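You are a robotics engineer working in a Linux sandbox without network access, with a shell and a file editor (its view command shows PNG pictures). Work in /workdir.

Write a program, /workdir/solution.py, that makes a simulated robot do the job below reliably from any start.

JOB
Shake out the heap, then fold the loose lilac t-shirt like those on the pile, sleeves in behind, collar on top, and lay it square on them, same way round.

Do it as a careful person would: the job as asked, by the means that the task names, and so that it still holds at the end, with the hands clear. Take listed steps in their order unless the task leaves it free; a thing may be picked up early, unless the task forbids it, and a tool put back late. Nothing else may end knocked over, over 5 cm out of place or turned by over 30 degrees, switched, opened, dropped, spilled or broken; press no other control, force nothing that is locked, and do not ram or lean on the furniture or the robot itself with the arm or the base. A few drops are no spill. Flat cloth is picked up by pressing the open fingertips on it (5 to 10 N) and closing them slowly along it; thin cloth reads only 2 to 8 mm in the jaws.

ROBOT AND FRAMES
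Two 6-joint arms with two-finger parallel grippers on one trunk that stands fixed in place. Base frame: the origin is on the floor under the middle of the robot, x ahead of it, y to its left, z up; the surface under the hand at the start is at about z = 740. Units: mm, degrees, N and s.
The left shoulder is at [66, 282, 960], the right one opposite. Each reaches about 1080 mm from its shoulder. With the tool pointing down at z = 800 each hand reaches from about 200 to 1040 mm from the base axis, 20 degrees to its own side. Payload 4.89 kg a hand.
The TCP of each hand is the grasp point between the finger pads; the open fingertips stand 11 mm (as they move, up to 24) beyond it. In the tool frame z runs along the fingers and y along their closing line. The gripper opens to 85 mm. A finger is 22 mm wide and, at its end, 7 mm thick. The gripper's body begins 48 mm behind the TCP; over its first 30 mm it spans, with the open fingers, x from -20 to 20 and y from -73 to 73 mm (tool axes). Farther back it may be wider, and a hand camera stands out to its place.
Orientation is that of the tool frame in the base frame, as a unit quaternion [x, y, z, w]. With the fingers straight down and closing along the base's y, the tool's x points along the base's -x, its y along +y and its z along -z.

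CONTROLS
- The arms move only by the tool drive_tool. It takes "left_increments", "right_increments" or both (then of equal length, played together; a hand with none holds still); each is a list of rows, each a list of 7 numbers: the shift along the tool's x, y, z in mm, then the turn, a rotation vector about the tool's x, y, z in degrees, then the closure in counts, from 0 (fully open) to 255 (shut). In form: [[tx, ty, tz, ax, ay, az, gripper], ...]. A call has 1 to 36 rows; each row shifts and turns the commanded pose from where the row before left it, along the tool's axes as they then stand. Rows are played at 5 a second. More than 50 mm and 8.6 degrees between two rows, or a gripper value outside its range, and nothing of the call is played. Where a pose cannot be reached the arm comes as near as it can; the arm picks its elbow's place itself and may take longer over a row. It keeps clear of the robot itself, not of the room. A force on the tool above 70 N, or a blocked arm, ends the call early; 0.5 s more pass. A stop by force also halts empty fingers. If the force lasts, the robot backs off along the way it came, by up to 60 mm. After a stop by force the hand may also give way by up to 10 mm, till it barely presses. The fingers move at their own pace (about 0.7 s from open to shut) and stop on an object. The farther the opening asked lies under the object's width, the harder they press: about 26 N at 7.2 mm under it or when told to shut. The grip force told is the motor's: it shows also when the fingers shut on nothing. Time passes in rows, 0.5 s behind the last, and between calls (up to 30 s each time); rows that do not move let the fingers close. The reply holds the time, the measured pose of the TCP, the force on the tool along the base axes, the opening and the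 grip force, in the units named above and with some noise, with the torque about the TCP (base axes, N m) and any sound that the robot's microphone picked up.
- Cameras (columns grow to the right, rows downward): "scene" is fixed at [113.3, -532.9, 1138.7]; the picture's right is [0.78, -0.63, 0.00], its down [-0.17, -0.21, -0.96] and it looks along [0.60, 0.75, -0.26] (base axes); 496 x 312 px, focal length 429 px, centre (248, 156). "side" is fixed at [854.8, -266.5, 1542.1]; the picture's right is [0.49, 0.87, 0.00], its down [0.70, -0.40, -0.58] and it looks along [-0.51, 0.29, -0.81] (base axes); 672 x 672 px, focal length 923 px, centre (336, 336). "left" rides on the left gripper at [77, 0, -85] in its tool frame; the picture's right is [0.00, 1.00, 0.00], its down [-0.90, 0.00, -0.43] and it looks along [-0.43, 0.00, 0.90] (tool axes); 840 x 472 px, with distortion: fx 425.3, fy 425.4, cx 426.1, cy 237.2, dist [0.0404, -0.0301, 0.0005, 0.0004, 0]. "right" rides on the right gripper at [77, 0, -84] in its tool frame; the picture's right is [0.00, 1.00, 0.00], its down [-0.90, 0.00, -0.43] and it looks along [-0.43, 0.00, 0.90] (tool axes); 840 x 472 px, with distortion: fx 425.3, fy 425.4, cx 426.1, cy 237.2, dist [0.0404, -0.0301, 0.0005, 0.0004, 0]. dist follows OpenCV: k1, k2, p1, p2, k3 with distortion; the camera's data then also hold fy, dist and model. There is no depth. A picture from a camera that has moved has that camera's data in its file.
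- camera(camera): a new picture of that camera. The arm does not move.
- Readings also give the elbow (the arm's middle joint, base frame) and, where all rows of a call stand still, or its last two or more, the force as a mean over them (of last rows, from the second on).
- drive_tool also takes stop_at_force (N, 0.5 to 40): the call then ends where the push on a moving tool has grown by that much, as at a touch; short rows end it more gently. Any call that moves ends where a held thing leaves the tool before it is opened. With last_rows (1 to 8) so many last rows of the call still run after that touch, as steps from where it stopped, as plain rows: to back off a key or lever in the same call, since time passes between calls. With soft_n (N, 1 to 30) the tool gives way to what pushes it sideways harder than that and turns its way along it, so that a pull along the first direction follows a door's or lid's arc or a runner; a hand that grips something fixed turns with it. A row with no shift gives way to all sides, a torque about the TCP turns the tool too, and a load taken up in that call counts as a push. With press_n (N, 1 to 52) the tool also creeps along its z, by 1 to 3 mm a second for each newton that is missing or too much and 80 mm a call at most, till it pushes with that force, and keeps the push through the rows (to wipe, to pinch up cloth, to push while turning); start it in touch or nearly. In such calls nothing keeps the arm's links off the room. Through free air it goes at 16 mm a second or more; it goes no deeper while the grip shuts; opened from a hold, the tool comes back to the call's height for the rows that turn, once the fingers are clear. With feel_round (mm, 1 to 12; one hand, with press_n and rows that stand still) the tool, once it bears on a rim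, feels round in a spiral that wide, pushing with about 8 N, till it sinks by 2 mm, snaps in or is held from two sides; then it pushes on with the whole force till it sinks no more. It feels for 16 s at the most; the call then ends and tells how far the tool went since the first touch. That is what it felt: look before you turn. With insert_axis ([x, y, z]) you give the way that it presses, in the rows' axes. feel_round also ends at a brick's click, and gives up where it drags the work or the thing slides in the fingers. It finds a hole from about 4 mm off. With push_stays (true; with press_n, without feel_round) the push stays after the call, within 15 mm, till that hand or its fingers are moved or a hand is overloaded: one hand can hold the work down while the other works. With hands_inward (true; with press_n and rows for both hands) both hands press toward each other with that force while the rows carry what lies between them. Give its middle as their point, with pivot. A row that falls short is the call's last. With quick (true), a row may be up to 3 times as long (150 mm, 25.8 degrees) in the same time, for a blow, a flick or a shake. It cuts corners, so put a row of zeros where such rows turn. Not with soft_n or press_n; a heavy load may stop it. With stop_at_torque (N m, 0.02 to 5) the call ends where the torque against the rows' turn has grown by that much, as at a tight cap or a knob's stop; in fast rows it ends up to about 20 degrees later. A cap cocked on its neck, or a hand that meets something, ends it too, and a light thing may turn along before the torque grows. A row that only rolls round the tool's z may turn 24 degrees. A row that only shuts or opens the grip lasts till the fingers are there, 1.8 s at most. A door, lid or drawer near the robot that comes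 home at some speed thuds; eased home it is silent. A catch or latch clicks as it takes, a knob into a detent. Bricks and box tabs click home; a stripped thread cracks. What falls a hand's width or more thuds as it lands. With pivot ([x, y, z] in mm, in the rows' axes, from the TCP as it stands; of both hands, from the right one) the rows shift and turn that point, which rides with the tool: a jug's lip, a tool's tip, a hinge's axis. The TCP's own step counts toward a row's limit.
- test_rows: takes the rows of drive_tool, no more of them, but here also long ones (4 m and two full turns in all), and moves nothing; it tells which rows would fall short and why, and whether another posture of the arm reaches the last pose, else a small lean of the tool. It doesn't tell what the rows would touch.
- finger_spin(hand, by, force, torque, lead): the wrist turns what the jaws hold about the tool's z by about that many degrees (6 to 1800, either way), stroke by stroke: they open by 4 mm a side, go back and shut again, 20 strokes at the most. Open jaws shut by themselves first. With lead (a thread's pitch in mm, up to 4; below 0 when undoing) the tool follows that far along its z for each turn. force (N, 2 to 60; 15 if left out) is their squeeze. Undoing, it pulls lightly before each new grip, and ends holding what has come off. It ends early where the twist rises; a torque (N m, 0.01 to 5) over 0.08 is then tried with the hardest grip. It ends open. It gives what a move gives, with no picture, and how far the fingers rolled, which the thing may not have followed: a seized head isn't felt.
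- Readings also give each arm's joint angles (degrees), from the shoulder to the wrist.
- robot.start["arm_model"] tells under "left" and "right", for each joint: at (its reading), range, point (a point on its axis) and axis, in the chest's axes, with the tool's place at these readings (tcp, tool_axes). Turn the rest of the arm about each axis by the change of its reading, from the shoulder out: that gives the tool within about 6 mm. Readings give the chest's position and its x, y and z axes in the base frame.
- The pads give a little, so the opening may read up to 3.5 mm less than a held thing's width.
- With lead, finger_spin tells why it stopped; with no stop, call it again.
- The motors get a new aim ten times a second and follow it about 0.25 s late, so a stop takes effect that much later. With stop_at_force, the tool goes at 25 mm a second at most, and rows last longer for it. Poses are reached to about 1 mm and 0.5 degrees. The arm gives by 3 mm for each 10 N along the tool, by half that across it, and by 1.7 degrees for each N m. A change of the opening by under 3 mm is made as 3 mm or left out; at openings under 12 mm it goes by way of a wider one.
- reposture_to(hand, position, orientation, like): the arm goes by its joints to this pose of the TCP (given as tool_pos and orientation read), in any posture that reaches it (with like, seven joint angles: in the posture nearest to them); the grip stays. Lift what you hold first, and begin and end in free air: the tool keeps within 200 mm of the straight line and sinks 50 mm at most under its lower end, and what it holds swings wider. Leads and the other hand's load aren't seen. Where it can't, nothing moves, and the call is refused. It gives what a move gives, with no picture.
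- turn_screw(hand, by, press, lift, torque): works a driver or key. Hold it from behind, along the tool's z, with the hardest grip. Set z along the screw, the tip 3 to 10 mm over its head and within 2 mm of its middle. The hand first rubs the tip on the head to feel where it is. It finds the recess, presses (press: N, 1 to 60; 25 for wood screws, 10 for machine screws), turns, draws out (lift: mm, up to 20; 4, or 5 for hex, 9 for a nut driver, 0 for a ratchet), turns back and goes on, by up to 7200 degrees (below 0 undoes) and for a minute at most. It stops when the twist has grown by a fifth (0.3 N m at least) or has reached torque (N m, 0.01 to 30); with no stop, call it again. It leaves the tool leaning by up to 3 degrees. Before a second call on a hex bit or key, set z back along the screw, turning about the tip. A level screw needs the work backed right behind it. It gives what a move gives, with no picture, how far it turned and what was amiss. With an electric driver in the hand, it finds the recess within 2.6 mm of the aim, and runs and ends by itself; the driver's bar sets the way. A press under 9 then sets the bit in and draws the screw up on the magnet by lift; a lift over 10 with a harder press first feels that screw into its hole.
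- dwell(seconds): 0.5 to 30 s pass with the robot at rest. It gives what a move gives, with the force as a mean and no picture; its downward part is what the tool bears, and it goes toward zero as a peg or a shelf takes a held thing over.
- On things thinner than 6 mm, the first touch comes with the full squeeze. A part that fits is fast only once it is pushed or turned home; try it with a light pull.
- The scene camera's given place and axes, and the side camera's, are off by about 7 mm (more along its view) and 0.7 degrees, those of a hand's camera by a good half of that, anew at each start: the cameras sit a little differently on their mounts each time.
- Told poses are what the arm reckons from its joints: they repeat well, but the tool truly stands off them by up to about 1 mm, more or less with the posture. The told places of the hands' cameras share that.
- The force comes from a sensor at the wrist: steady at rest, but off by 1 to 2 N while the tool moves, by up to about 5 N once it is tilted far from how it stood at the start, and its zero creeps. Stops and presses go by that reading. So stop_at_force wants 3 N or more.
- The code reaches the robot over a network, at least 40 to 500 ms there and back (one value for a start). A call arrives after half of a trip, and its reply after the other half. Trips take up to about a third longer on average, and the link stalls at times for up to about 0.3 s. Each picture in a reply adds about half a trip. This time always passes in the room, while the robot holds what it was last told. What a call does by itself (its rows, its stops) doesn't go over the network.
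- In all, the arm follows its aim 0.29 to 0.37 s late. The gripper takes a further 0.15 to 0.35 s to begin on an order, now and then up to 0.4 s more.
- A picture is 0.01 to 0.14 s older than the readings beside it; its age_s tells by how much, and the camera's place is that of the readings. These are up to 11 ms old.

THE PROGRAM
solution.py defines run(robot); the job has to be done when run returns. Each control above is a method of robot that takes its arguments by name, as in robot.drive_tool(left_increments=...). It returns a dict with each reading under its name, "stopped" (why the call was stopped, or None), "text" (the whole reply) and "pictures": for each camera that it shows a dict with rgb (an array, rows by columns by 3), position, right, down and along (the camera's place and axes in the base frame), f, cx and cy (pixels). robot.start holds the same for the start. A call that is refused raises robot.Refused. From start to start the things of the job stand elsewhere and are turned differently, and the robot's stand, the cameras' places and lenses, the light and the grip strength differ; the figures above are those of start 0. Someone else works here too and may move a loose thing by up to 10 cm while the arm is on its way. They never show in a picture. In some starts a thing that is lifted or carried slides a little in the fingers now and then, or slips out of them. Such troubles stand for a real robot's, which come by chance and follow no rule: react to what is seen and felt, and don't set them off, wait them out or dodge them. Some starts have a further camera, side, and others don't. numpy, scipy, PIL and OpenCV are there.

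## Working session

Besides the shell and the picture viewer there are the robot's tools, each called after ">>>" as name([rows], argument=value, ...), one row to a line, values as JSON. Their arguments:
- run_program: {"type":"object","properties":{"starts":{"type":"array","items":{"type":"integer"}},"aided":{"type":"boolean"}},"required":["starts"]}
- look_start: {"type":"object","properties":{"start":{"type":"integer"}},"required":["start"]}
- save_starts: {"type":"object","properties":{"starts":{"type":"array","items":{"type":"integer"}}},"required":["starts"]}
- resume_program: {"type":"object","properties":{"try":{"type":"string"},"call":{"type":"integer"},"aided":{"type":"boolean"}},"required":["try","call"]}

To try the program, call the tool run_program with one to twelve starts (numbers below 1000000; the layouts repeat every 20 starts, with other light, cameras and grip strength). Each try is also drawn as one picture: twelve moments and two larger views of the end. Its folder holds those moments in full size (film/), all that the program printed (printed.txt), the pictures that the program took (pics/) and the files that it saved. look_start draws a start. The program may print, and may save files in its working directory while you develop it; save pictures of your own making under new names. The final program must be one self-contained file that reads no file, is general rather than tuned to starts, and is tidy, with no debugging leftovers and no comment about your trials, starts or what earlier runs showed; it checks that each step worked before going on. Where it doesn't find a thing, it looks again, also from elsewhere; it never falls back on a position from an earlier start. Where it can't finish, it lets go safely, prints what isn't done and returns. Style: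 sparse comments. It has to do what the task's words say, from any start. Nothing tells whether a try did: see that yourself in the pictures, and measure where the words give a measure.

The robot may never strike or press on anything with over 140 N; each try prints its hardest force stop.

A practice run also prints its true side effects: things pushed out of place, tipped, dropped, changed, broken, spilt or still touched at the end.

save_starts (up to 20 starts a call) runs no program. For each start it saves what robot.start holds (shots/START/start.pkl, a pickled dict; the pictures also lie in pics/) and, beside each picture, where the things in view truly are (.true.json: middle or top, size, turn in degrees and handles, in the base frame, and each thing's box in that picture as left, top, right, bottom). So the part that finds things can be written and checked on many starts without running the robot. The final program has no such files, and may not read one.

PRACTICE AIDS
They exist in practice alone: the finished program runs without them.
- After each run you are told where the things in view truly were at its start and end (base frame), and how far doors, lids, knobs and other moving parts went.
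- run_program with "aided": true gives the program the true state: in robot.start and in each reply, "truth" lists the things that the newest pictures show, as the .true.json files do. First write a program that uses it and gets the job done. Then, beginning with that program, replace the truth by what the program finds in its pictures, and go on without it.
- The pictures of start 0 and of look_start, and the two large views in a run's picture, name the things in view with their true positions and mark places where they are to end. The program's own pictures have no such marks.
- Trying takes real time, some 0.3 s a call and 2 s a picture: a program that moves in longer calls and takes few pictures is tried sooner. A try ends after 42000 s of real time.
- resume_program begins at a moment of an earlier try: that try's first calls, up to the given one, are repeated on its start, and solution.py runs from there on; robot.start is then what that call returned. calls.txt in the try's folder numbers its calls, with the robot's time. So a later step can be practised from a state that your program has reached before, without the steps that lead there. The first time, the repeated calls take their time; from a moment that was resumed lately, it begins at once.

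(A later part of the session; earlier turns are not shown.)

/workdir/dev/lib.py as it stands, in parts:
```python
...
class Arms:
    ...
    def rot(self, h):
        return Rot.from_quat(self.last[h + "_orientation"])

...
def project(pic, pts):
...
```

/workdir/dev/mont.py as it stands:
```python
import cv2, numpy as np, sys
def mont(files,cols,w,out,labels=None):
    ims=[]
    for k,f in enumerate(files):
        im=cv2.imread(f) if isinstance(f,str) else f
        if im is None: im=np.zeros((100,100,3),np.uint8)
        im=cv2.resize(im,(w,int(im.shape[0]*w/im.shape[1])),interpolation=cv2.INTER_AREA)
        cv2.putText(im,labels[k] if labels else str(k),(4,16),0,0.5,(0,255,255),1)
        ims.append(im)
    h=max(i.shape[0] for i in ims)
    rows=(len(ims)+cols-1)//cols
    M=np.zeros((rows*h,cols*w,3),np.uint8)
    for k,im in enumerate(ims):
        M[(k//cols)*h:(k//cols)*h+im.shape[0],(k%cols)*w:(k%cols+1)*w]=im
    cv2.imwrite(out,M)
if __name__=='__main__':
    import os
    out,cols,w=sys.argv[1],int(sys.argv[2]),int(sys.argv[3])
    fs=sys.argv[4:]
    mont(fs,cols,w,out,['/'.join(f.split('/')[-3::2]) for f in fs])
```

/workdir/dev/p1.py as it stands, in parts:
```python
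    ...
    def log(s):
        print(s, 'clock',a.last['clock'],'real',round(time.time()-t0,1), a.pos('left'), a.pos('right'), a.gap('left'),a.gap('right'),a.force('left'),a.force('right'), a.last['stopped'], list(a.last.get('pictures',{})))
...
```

View /workdir/dev/m.png

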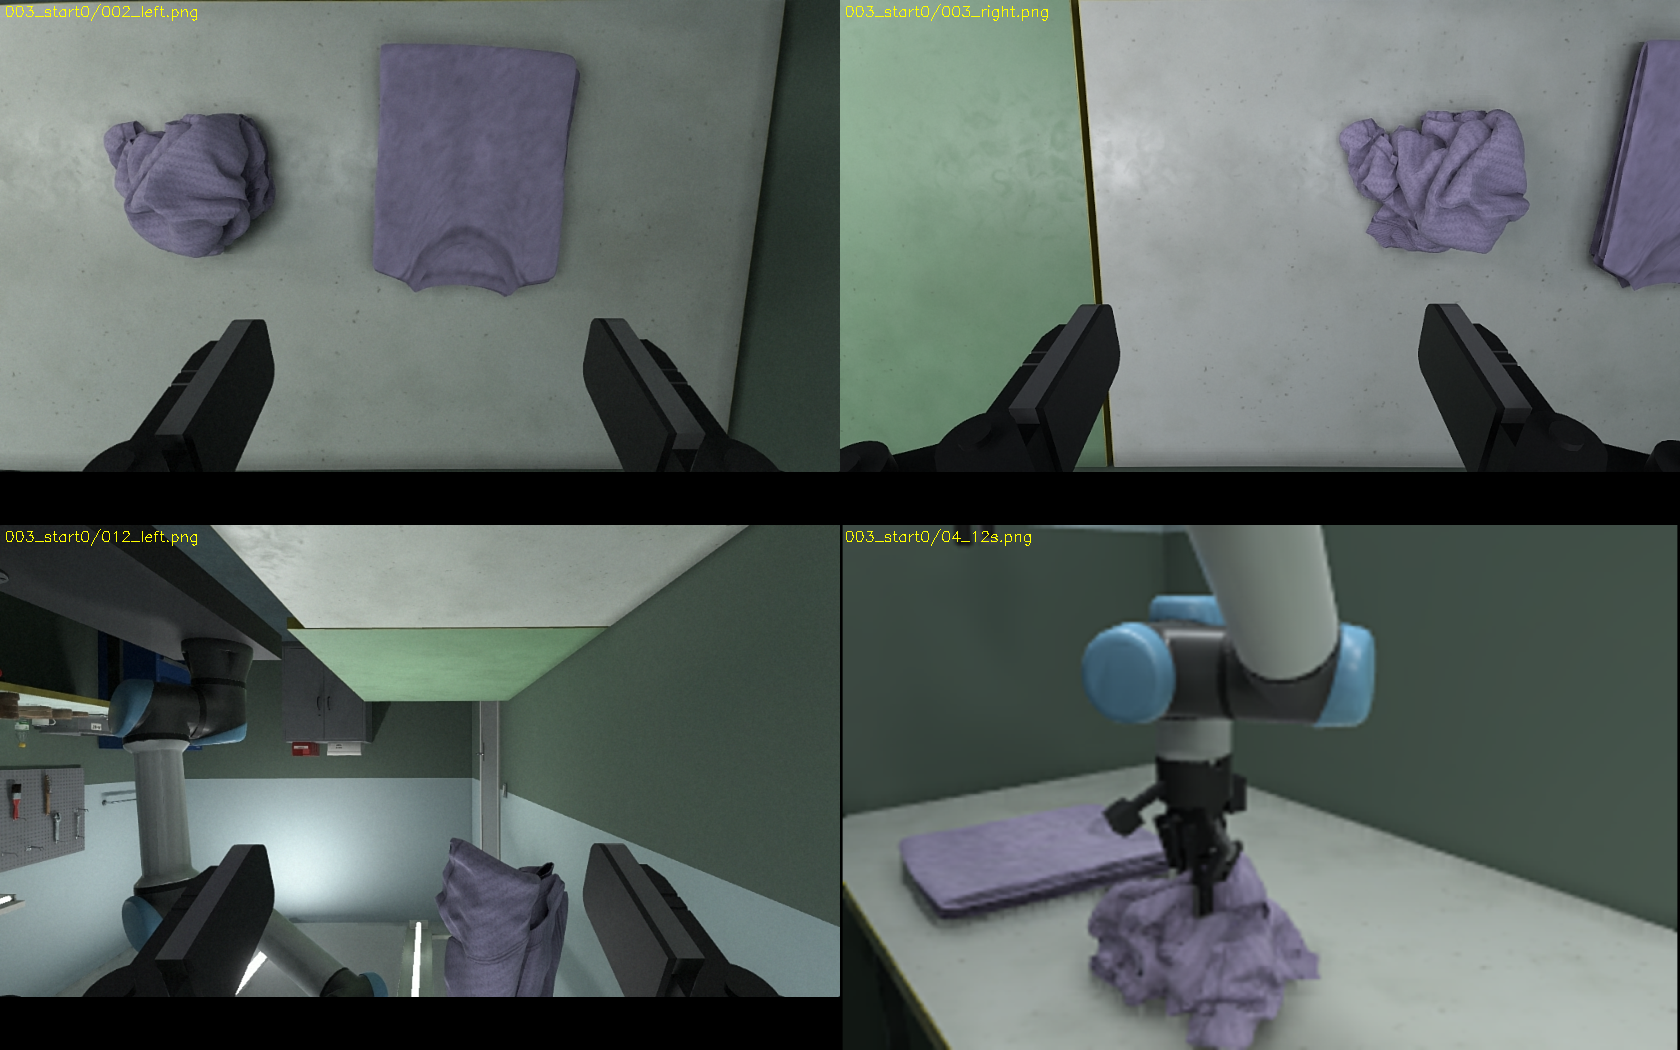

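>>> run_program(starts=[1,2,3,5,7,9,10,12,13,16,17,18], aided=true)

```text
start 1: the program ran to its end; ended at 6 s after 6 calls; force stops 0; side effects: none; picture: runs/004_start1/film.png
truly, at the start (base frame, mm): lilac t-shirt middle [500.0, 52.0, 784.0], its own corners (two of the hem, then the upper outer ends) [[406.0, 44.0, 744.0], [510.0, 71.0, 742.0], [419.0, -73.0, 752.0], [431.0, 112.0, 741.0]], the middle of its top edge [609.0, 21.0, 745.0], 12% lying open; folded lilac t-shirt middle [536.0, 338.0, 769.0], turned -83.0 degrees; folded lilac t-shirt middle [550.0, 351.0, 749.0], turned -86.0 degrees
truly, at the end (base frame, mm): lilac t-shirt middle [500.0, 52.0, 784.0], its own corners (two of the hem, then the upper outer ends) [[406.0, 44.0, 744.0], [510.0, 71.0, 742.0], [419.0, -73.0, 752.0], [431.0, 112.0, 741.0]], the middle of its top edge [609.0, 21.0, 745.0], 12% lying open
T 5339 5358 5.2 [ 381.2  329.5 1420.9] [ 381.3 -200.  1420.3]

start 2: the program ran to its end; ended at 4 s after 6 calls; force stops 0; side effects: none; picture: runs/004_start2/film.png
truly, at the start (base frame, mm): lilac t-shirt middle [566.0, 57.0, 784.0], its own corners (two of the hem, then the upper outer ends) [[660.0, 65.0, 744.0], [556.0, 39.0, 742.0], [647.0, 183.0, 752.0], [635.0, -2.0, 741.0]], the middle of its top edge [457.0, 89.0, 745.0], 12% lying open; folded lilac t-shirt middle [636.0, 452.0, 769.0], turned -76.0 degrees; folded lilac t-shirt middle [648.0, 464.0, 749.0], turned -79.0 degrees
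truly, at the end (base frame, mm): lilac t-shirt middle [566.0, 57.0, 784.0], its own corners (two of the hem, then the upper outer ends) [[660.0, 65.0, 744.0], [556.0, 39.0, 742.0], [647.0, 183.0, 752.0], [635.0, -2.0, 741.0]], the middle of its top edge [457.0, 89.0, 745.0], 12% lying open
T 5378 5391 3.9 [ 381.3  329.5 1420.7] [ 381.3 -199.7 1420.7]

start 3: the program ran to its end; ended at 4 s after 6 calls; force stops 0; side effects: none; picture: runs/004_start3/film.png
truly, at the start (base frame, mm): lilac t-shirt middle [500.0, 52.0, 784.0], its own corners (two of the hem, then the upper outer ends) [[406.0, 44.0, 744.0], [510.0, 71.0, 742.0], [419.0, -73.0, 752.0], [431.0, 112.0, 741.0]], the middle of its top edge [609.0, 21.0, 745.0], 12% lying open; folded lilac t-shirt middle [579.0, 478.0, 769.0], turned -111.0 degrees; folded lilac t-shirt middle [592.0, 486.0, 749.0], turned -113.0 degrees
truly, at the end (base frame, mm): lilac t-shirt middle [500.0, 52.0, 784.0], its own corners (two of the hem, then the upper outer ends) [[406.0, 44.0, 744.0], [510.0, 71.0, 742.0], [419.0, -73.0, 752.0], [431.0, 112.0, 741.0]], the middle of its top edge [609.0, 21.0, 745.0], 12% lying open
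T 5340 5356 3.9 [ 381.5  330.7 1421.2] [ 380.9 -201.1 1421.4]

start 5: the program ran to its end; ended at 7 s after 6 calls; force stops 0; side effects: none; picture: runs/004_start5/film.png
truly, at the start (base frame, mm): lilac t-shirt middle [500.0, 52.0, 784.0], its own corners (two of the hem, then the upper outer ends) [[406.0, 44.0, 744.0], [510.0, 71.0, 742.0], [419.0, -73.0, 752.0], [431.0, 112.0, 741.0]], the middle of its top edge [609.0, 21.0, 745.0], 12% lying open; folded lilac t-shirt middle [484.0, 405.0, 769.0], turned -85.0 degrees; folded lilac t-shirt middle [499.0, 415.0, 749.0], turned -88.0 degrees
truly, at the end (base frame, mm): lilac t-shirt middle [500.0, 52.0, 784.0], its own corners (two of the hem, then the upper outer ends) [[406.0, 44.0, 744.0], [510.0, 71.0, 742.0], [419.0, -73.0, 752.0], [431.0, 112.0, 741.0]], the middle of its top edge [609.0, 21.0, 745.0], 12% lying open
T 5339 5360 5.6 [ 380.5  330.1 1419.9] [ 380.6 -200.4 1420.1]

start 7: the program ran to its end; ended at 5 s after 6 calls; force stops 0; side effects: none; picture: runs/004_start7/film.png
truly, at the start (base frame, mm): lilac t-shirt middle [566.0, 57.0, 784.0], its own corners (two of the hem, then the upper outer ends) [[660.0, 65.0, 744.0], [556.0, 39.0, 742.0], [647.0, 183.0, 752.0], [635.0, -2.0, 741.0]], the middle of its top edge [457.0, 89.0, 745.0], 12% lying open; folded lilac t-shirt middle [581.0, 535.0, 769.0], turned -88.0 degrees; folded lilac t-shirt middle [597.0, 542.0, 749.0], turned -90.0 degrees
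truly, at the end (base frame, mm): lilac t-shirt middle [566.0, 57.0, 784.0], its own corners (two of the hem, then the upper outer ends) [[660.0, 65.0, 744.0], [556.0, 39.0, 742.0], [647.0, 183.0, 752.0], [635.0, -2.0, 741.0]], the middle of its top edge [457.0, 89.0, 745.0], 12% lying open
T 5377 5394 4.5 [ 380.5  329.6 1419.6] [ 380.1 -200.5 1419.9]

start 9: the program ran to its end; ended at 4 s after 6 calls; force stops 0; side effects: none; picture: runs/004_start9/film.png
truly, at the start (base frame, mm): lilac t-shirt middle [500.0, 53.0, 784.0], its own corners (two of the hem, then the upper outer ends) [[406.0, 45.0, 744.0], [510.0, 71.0, 742.0], [419.0, -73.0, 752.0], [431.0, 112.0, 741.0]], the middle of its top edge [609.0, 21.0, 745.0], 12% lying open; folded lilac t-shirt middle [531.0, 342.0, 769.0], turned -103.0 degrees; folded lilac t-shirt middle [546.0, 347.0, 749.0], turned -105.0 degrees
truly, at the end (base frame, mm): lilac t-shirt middle [500.0, 53.0, 784.0], its own corners (two of the hem, then the upper outer ends) [[406.0, 45.0, 744.0], [510.0, 71.0, 742.0], [419.0, -73.0, 752.0], [431.0, 112.0, 741.0]], the middle of its top edge [609.0, 21.0, 745.0], 12% lying open
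T 5340 5354 3.8 [ 380.6  330.6 1421.5] [ 380.5 -200.  1420.2]

start 10: the program ran to its end; ended at 6 s after 6 calls; force stops 0; side effects: none; picture: runs/004_start10/film.png
truly, at the start (base frame, mm): lilac t-shirt middle [500.0, 53.0, 784.0], its own corners (two of the hem, then the upper outer ends) [[406.0, 45.0, 744.0], [510.0, 71.0, 742.0], [419.0, -73.0, 752.0], [431.0, 112.0, 741.0]], the middle of its top edge [609.0, 21.0, 745.0], 12% lying open; folded lilac t-shirt middle [511.0, 352.0, 769.0], turned -92.0 degrees; folded lilac t-shirt middle [528.0, 353.0, 749.0], turned -94.0 degrees
truly, at the end (base frame, mm): lilac t-shirt middle [500.0, 53.0, 784.0], its own corners (two of the hem, then the upper outer ends) [[406.0, 45.0, 744.0], [510.0, 71.0, 742.0], [419.0, -73.0, 752.0], [431.0, 112.0, 741.0]], the middle of its top edge [609.0, 21.0, 745.0], 12% lying open
T 5376 5391 4.8 [ 381.7  330.6 1420.3] [ 381.3 -199.5 1420.2]

start 12: the program ran to its end; ended at 6 s after 6 calls; force stops 0; side effects: none; picture: runs/004_start12/film.png
truly, at the start (base frame, mm): lilac t-shirt middle [566.0, 57.0, 784.0], its own corners (two of the hem, then the upper outer ends) [[660.0, 65.0, 744.0], [556.0, 39.0, 742.0], [647.0, 183.0, 752.0], [635.0, -2.0, 741.0]], the middle of its top edge [457.0, 89.0, 745.0], 12% lying open; folded lilac t-shirt middle [652.0, 387.0, 769.0], turned -89.0 degrees; folded lilac t-shirt middle [669.0, 392.0, 749.0], turned -92.0 degrees
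truly, at the end (base frame, mm): lilac t-shirt middle [566.0, 57.0, 784.0], its own corners (two of the hem, then the upper outer ends) [[660.0, 65.0, 744.0], [556.0, 39.0, 742.0], [647.0, 183.0, 752.0], [635.0, -2.0, 741.0]], the middle of its top edge [457.0, 89.0, 745.0], 12% lying open
T 5377 5393 4.9 [ 380.4  330.4 1419.7] [ 380.6 -199.9 1419.6]

start 13: the program ran to its end; ended at 6 s after 6 calls; force stops 0; side effects: none; picture: runs/004_start13/film.png
truly, at the start (base frame, mm): lilac t-shirt middle [500.0, 52.0, 784.0], its own corners (two of the hem, then the upper outer ends) [[406.0, 44.0, 744.0], [510.0, 71.0, 742.0], [419.0, -73.0, 752.0], [431.0, 112.0, 741.0]], the middle of its top edge [609.0, 21.0, 745.0], 12% lying open; folded lilac t-shirt middle [513.0, 499.0, 769.0], turned -90.0 degrees; folded lilac t-shirt middle [530.0, 503.0, 749.0], turned -92.0 degrees
truly, at the end (base frame, mm): lilac t-shirt middle [500.0, 52.0, 784.0], its own corners (two of the hem, then the upper outer ends) [[406.0, 44.0, 744.0], [510.0, 71.0, 742.0], [419.0, -73.0, 752.0], [431.0, 112.0, 741.0]], the middle of its top edge [609.0, 21.0, 745.0], 12% lying open
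T 5339 5357 4.9 [ 381.   330.4 1419.9] [ 380.5 -200.8 1419.4]

start 16: the program ran to its end; ended at 4 s after 6 calls; force stops 0; side effects: none; picture: runs/004_start16/film.png
truly, at the start (base frame, mm): lilac t-shirt middle [666.0, 57.0, 784.0], its own corners (two of the hem, then the upper outer ends) [[760.0, 65.0, 744.0], [656.0, 39.0, 742.0], [747.0, 183.0, 752.0], [735.0, -2.0, 741.0]], the middle of its top edge [557.0, 89.0, 745.0], 12% lying open; folded lilac t-shirt middle [711.0, 471.0, 769.0], turned -82.0 degrees; folded lilac t-shirt middle [725.0, 486.0, 749.0], turned -84.0 degrees
truly, at the end (base frame, mm): lilac t-shirt middle [666.0, 57.0, 784.0], its own corners (two of the hem, then the upper outer ends) [[760.0, 65.0, 744.0], [656.0, 39.0, 742.0], [747.0, 183.0, 752.0], [735.0, -2.0, 741.0]], the middle of its top edge [557.0, 89.0, 745.0], 12% lying open
T 5377 5390 4.0 [ 381.2  328.7 1419.8] [ 380.7 -200.1 1420.2]

start 17: the program ran to its end; ended at 5 s after 6 calls; force stops 0; side effects: none; picture: runs/004_start17/film.png
truly, at the start (base frame, mm): lilac t-shirt middle [550.0, 52.0, 784.0], its own corners (two of the hem, then the upper outer ends) [[456.0, 44.0, 744.0], [560.0, 71.0, 742.0], [469.0, -73.0, 752.0], [481.0, 112.0, 741.0]], the middle of its top edge [659.0, 21.0, 745.0], 12% lying open; folded lilac t-shirt middle [541.0, 475.0, 769.0], turned -92.0 degrees; folded lilac t-shirt middle [558.0, 476.0, 749.0], turned -95.0 degrees
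truly, at the end (base frame, mm): lilac t-shirt middle [550.0, 52.0, 784.0], its own corners (two of the hem, then the upper outer ends) [[456.0, 44.0, 744.0], [560.0, 71.0, 742.0], [469.0, -73.0, 752.0], [481.0, 112.0, 741.0]], the middle of its top edge [659.0, 21.0, 745.0], 12% lying open
T 5374 5389 4.6 [ 381.4  329.7 1420.8] [ 380.9 -199.1 1420.4]

start 18: the program ran to its end; ended at 7 s after 6 calls; force stops 0; side effects: none; picture: runs/004_start18/film.png
truly, at the start (base frame, mm): lilac t-shirt middle [566.0, 57.0, 784.0], its own corners (two of the hem, then the upper outer ends) [[660.0, 65.0, 744.0], [556.0, 39.0, 742.0], [647.0, 183.0, 752.0], [635.0, -2.0, 741.0]], the middle of its top edge [457.0, 89.0, 745.0], 12% lying open; folded lilac t-shirt middle [638.0, 449.0, 769.0], turned -82.0 degrees; folded lilac t-shirt middle [652.0, 463.0, 749.0], turned -84.0 degrees
truly, at the end (base frame, mm): lilac t-shirt middle [566.0, 57.0, 784.0], its own corners (two of the hem, then the upper outer ends) [[660.0, 65.0, 744.0], [556.0, 39.0, 742.0], [647.0, 183.0, 752.0], [635.0, -2.0, 741.0]], the middle of its top edge [457.0, 89.0, 745.0], 12% lying open
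T 5340 5362 5.4 [ 380.8  329.6 1420.1] [ 381.2 -200.  1420.5]
```

```bash
cd /workdir
cat > dev/util.py <<'E'
import sys, json, glob, os
sys.path.insert(0,'/workdir/dev')
import numpy as np, cv2
from lib import *
from mont import mont
def load(f):
    d=json.load(open(f[:-4]+'.json'))
    d={k:(np.array(v,float) if isinstance(v,list) else v) for k,v in d.items()}
    d['rgb']=cv2.imread(f)[...,::-1].copy()
    return d
def ortho(pic,z=740,x0=100,x1=1200,y0=-900,y1=1100,res=2):
    X,Y=np.meshgrid(np.arange(x1,x0,-res),np.arange(y1,y0,-res),indexing='ij')
    uv=project(pic,np.stack([X,Y,np.full(X.shape,z)],-1)).astype(np.float32)
    return cv2.remap(pic['rgb'],uv[...,0],uv[...,1],cv2.INTER_LINEAR)
def grid(im,x1=1200,y1=1100,res=2):
    im=im.copy()
    for r in range(0,im.shape[0],100//res):
        cv2.line(im,(0,r),(8,r),(255,255,0)); cv2.putText(im,str(x1-r*res),(10,r+4),0,0.35,(255,255,0))
        for c in range(0,im.shape[1],100//res): cv2.circle(im,(c,r),1,(255,0,0),-1)
    for c in range(0,im.shape[1],100//res): cv2.putText(im,str(y1-c*res),(c-10,im.shape[0]-4),0,0.35,(255,255,0))
    return im
E
ls runs/004_start1/pics | xargs; python3 - <<'E'
import sys; sys.path.insert(0,'dev')
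from util import *
ims=[]
for s in (1,2,7,16,17,18):
    fs=sorted(glob.glob(f'runs/004_start{s}/pics/*.png'))
    l=[f for f in fs if 'left' in f][-1]; r=[f for f in fs if 'right' in f][-1]
    a=ortho(load(l)); b=ortho(load(r))
    a[:,480:]=b[:,480:]
    ims.append(grid(a)[...,::-1].copy())
mont(ims,2,1000,'dev/m.png')
E
```

```text
000_left.json 000_left.png 000_right.json 000_right.png 000_scene.json 000_scene.png 000_side.json 000_side.png 002_left.json 002_left.png 003_right.json 003_right.png 006_left.json 006_left.png 007_right.json 007_right.png
```

View /workdir/dev/m.png

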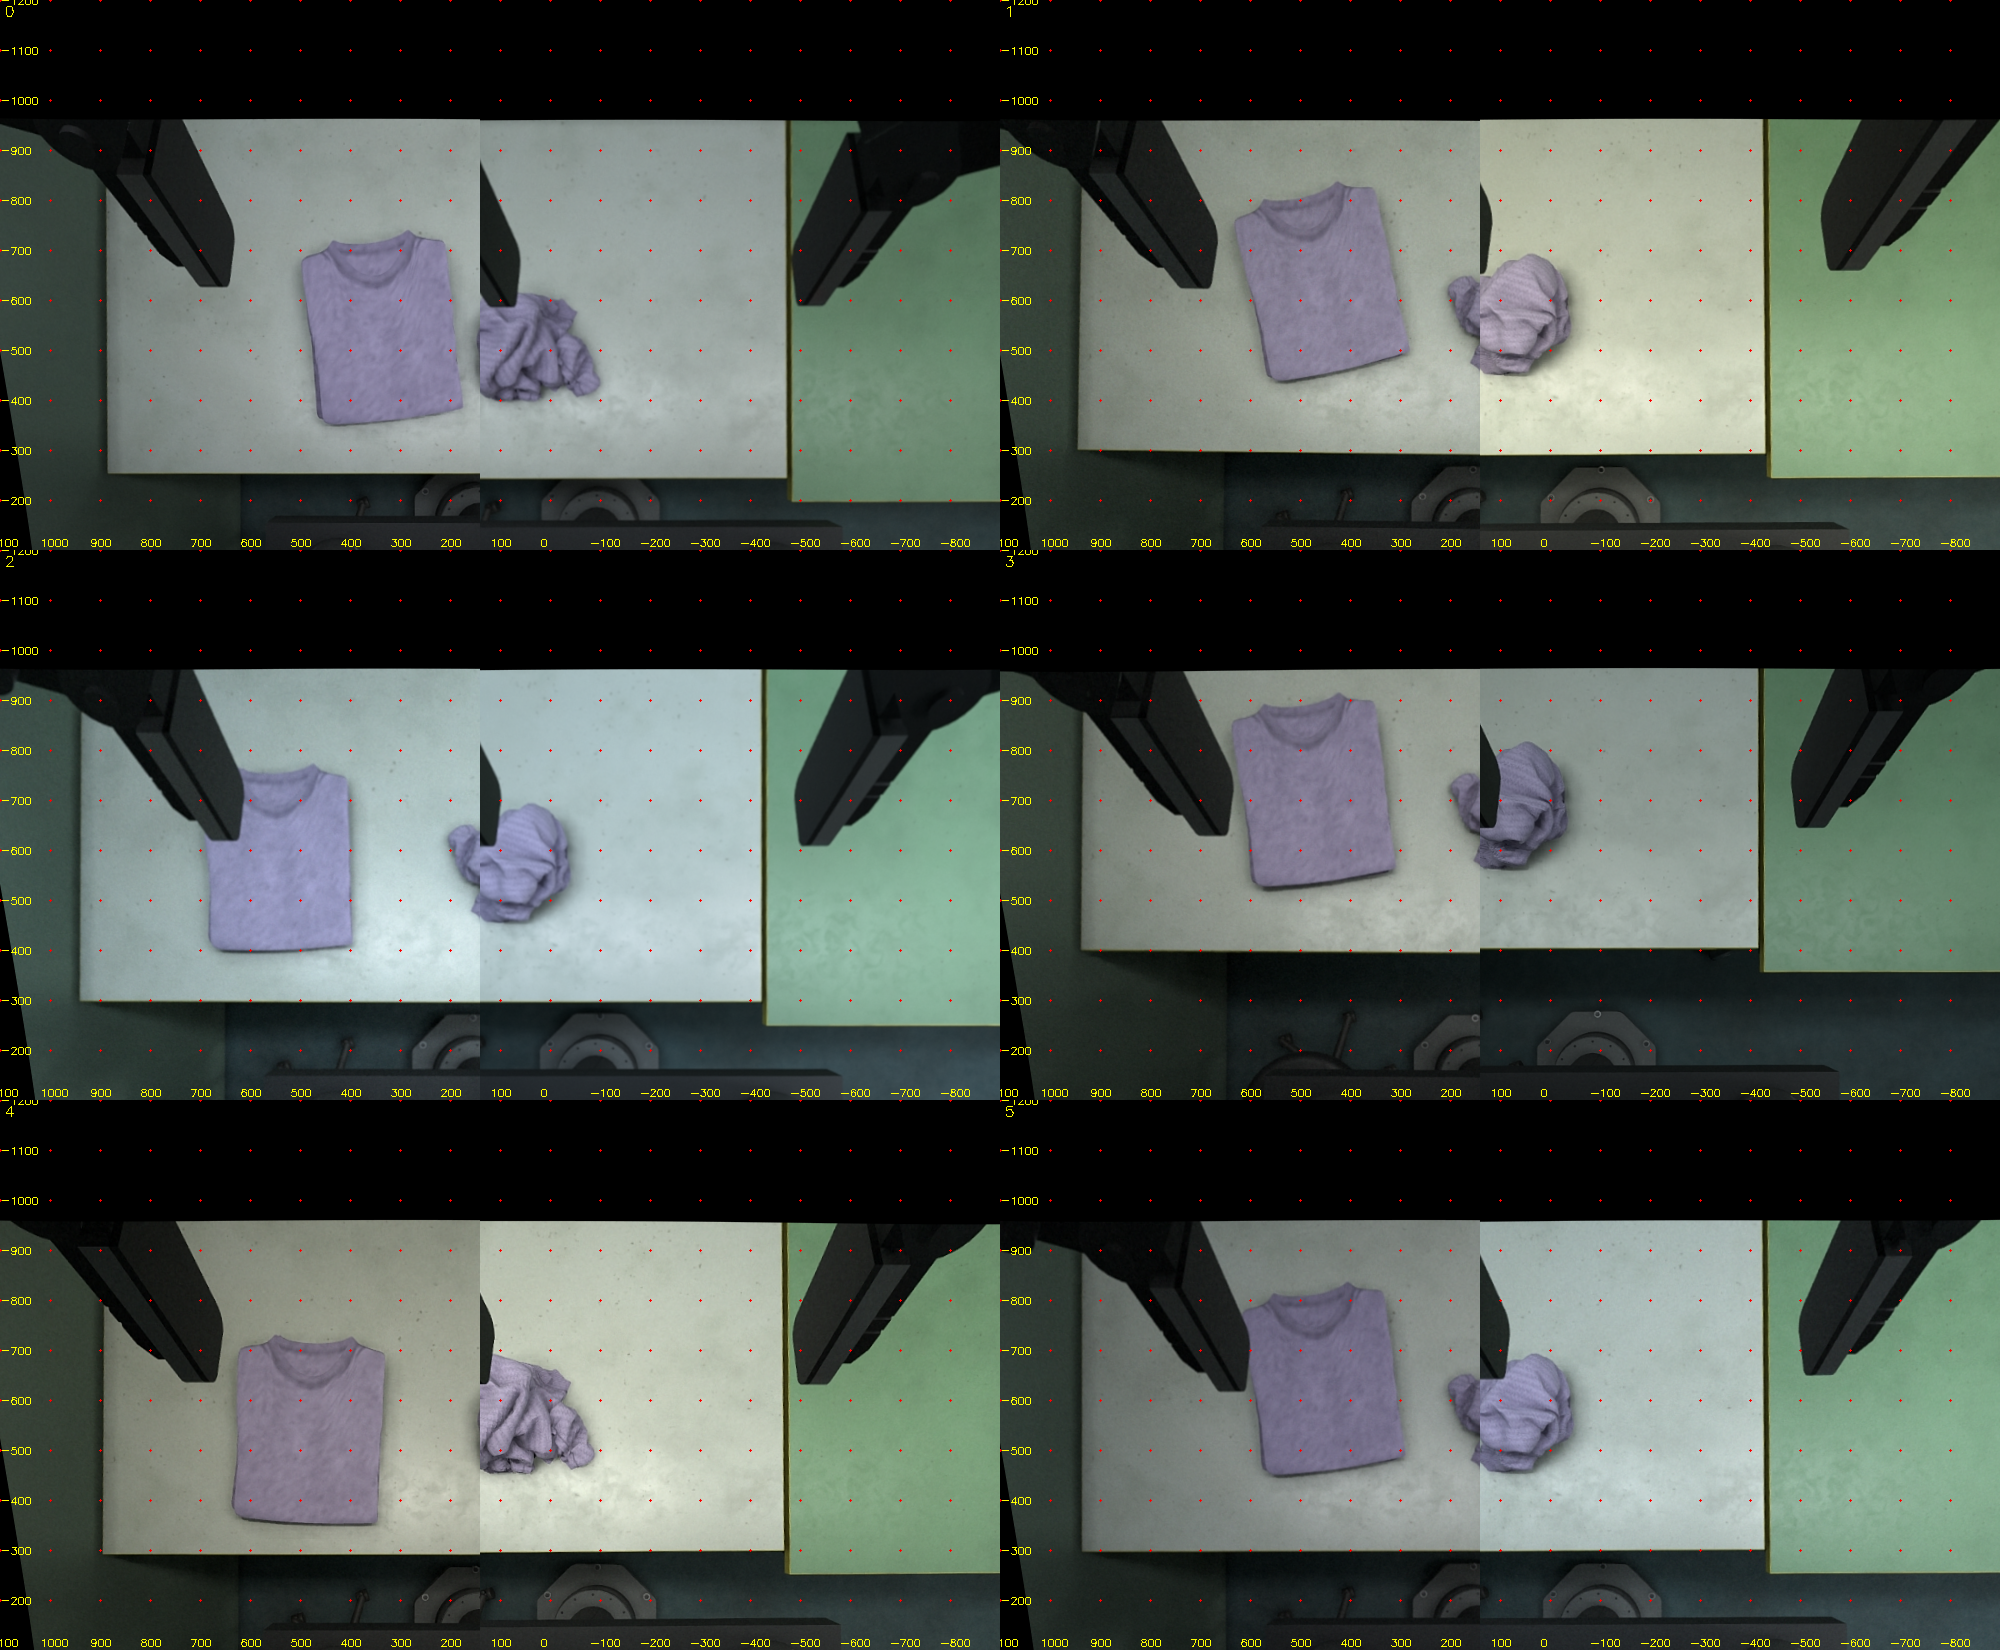

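```bash
cd /workdir; cat > dev/kin.py <<'E'
import numpy as np, pickle
from scipy.spatial.transform import Rotation as Rot
from scipy.optimize import least_squares
M=pickle.load(open('/workdir/shots/0/start.pkl','rb'))['arm_model']
IDX=[0,1,3,4,5,6]
def fk(h,q,pts=False):
    m=M[h]; R=np.eye(3); t=np.zeros(3); P=[]
    for i,j in enumerate(IDX):
        p=np.array(m['point'][j]); ax=np.array(m['axis'][j]); ax=ax/np.linalg.norm(ax)
        P.append(R@p+t+[0,0,960])
        r=Rot.from_rotvec(ax*np.radians(q[i]-m['at'][j])).as_matrix()
        t=R@(p-r@p)+t; R=R@r
    pos=R@np.array(m['tcp'])+t+[0,0,960]; A=R@np.array(m['tool_axes']).T
    return (pos,A,P) if pts else (pos,A)
def home(h): return np.array([M[h]['at'][j] for j in IDX])
def lims(h):
    r=np.array([M[h]['range'][j] for j in IDX]); return r[:,0],r[:,1]
def ik(h,pos,rot,q0=None):
    q0=home(h) if q0 is None else q0
    lo,hi=lims(h); Rm=rot.as_matrix()
    def f(q):
        p,A=fk(h,q)
        return np.r_[p-pos,Rot.from_matrix(A@Rm.T).as_rotvec(degrees=True)*5]
    s=least_squares(f,np.clip(q0,lo+1e-3,hi-1e-3),bounds=(lo,hi),max_nfev=40,xtol=1e-4)
    return s.x,np.linalg.norm(s.fun)
def track(h,way,q0=None,n=8,verbose=True):
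    q=home(h) if q0 is None else q0
    p,A=fk(h,q); r=Rot.from_matrix(A)
    for P,Rr in way:
        P=np.array(P,float); worst=0; dq=0
        v=(r.inv()*Rr).as_rotvec()
        for i in range(1,n+1):
            q2,e=ik(h,p+(P-p)*i/n,r*Rot.from_rotvec(v*i/n),q); worst=max(worst,e); dq=max(dq,np.abs(q2-q).max()); q=q2
        if verbose: print(h,P,np.round(q),'err %.0f worst %.0f dq %.0f'%(e,worst,dq))
        p,r=P,Rr
    return q
E
python3 - <<'E'
import sys; sys.path.insert(0,'dev')
from util import *
from kin import *
print(fk('right',[34.4, 9.1, 63.7, 150.2, 123.6, 7.1])[0], fk('left',[-43.5, 14.8, 87.9, 46.8, 48.9, -156.0])[0])
for s in (1,2,3,5,7,9,10,12,13,16,17,18):
    out=[]
    for n in ('002_left','003_right'):
        f=glob.glob(f'runs/004_start{s}/pics/{n}.png')[0]
        p=load(f); im=np.log(p['rgb'].astype(np.float32)+4)
        c=np.stack([im[...,0]-im[...,1],im[...,2]-im[...,1]],-1)[20:280,270:].reshape(-1,2)
        m=c.sum(1); t=cv2.threshold(((m+1)*100).clip(0,255).astype(np.uint8),0,255,cv2.THRESH_OTSU)[0]/100-1
        out.append((np.round(np.median(c[m>t],0),2),np.round(np.median(c[m<t],0),2)))
    print(s,out)
# green table step
for s in (1,2,16):
    for n in ('003_right','007_right','000_right','006_left'):
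        p=load(f'runs/004_start{s}/pics/{n}.png')
        ys=np.arange(-540,-380,1.0)
        uv=project(p,np.stack([np.full_like(ys,600),ys,np.full_like(ys,740)],-1)).astype(np.float32)
        v=cv2.remap(p['rgb'],uv[None,:,0],uv[None,:,1],1)[0].astype(float)
        d=np.where(v[:,2]<0.55*v[:20,2].mean())[0]
        if len(d): print(s,n,p['position'],ys[d[0]],ys[d[-1]])
E
```

```text
[ 604.7011222   -46.95998198 1549.20432139] [ 548.94617953  480.00607657 1099.67606199]
1 [(array([0.04, 0.22], dtype=float32), array([-0.07, -0.03], dtype=float32)), (array([0.02, 0.22], dtype=float32), array([-0.06, -0.02], dtype=float32))]
2 [(array([0.05, 0.15], dtype=float32), array([-0.05, -0.07], dtype=float32)), (array([0.06, 0.1 ], dtype=float32), array([-0.03, -0.12], dtype=float32))]
3 [(array([-0.03,  0.24], dtype=float32), array([-0.12,  0.01], dtype=float32)), (array([0.03, 0.2 ], dtype=float32), array([-0.06, -0.02], dtype=float32))]
5 [(array([0.05, 0.18], dtype=float32), array([-0.07, -0.08], dtype=float32)), (array([0. , 0.2], dtype=float32), array([-0.09, -0.03], dtype=float32))]
7 [(array([-0.02,  0.22], dtype=float32), array([-0.11, -0.  ], dtype=float32)), (array([-0.03,  0.23], dtype=float32), array([-0.11,  0.01], dtype=float32))]
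9 [(array([-0.03,  0.21], dtype=float32), array([-0.12, -0.02], dtype=float32)), (array([0.  , 0.19], dtype=float32), array([-0.09, -0.03], dtype=float32))]
10 [(array([0.08, 0.18], dtype=float32), array([-0.03, -0.08], dtype=float32)), (array([0.04, 0.18], dtype=float32), array([-0.05, -0.05], dtype=float32))]
12 [(array([0.01, 0.16], dtype=float32), array([-0.1 , -0.09], dtype=float32)), (array([0.04, 0.17], dtype=float32), array([-0.05, -0.06], dtype=float32))]
13 [(array([0.04, 0.17], dtype=float32), array([-0.06, -0.08], dtype=float32)), (array([0.09, 0.1 ], dtype=float32), array([ 0.  , -0.13], dtype=float32))]
16 [(array([-0.04, -0.05], dtype=float32), array([-0.2 , -0.13], dtype=float32)), (array([-0.07, -0.04], dtype=float32), array([-0.28,  0.  ], dtype=float32))]
17 [(array([0.07, 0.14], dtype=float32), array([-0.03, -0.11], dtype=float32)), (array([0.06, 0.14], dtype=float32), array([-0.04, -0.08], dtype=float32))]
18 [(array([0.05, 0.22], dtype=float32), array([-0.06, -0.04], dtype=float32)), (array([0.  , 0.22], dtype=float32), array([-0.08, -0.02], dtype=float32))]
1 003_right [ 466.4 -200.5 1401.5] -481.0 -472.0
1 007_right [ 328.5 -199.9 1522. ] -518.0 -474.0
1 000_right [ 621.9 -236.3 1078.1] -540.0 -381.0
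2 003_right [ 467.  -199.8 1401.5] -439.0 -429.0Traceback (most recent call last):
  File "<stdin>", line 17, in <module>
  File "/workdir/dev/util.py", line 7, in load
    d=json.load(open(f[:-4]+'.json'))
                ~~~~^^^^^^^^^^^^^^^^
FileNotFoundError: [Errno 2] No such file or directory: 'runs/004_start2/pics/007_right.json'
```

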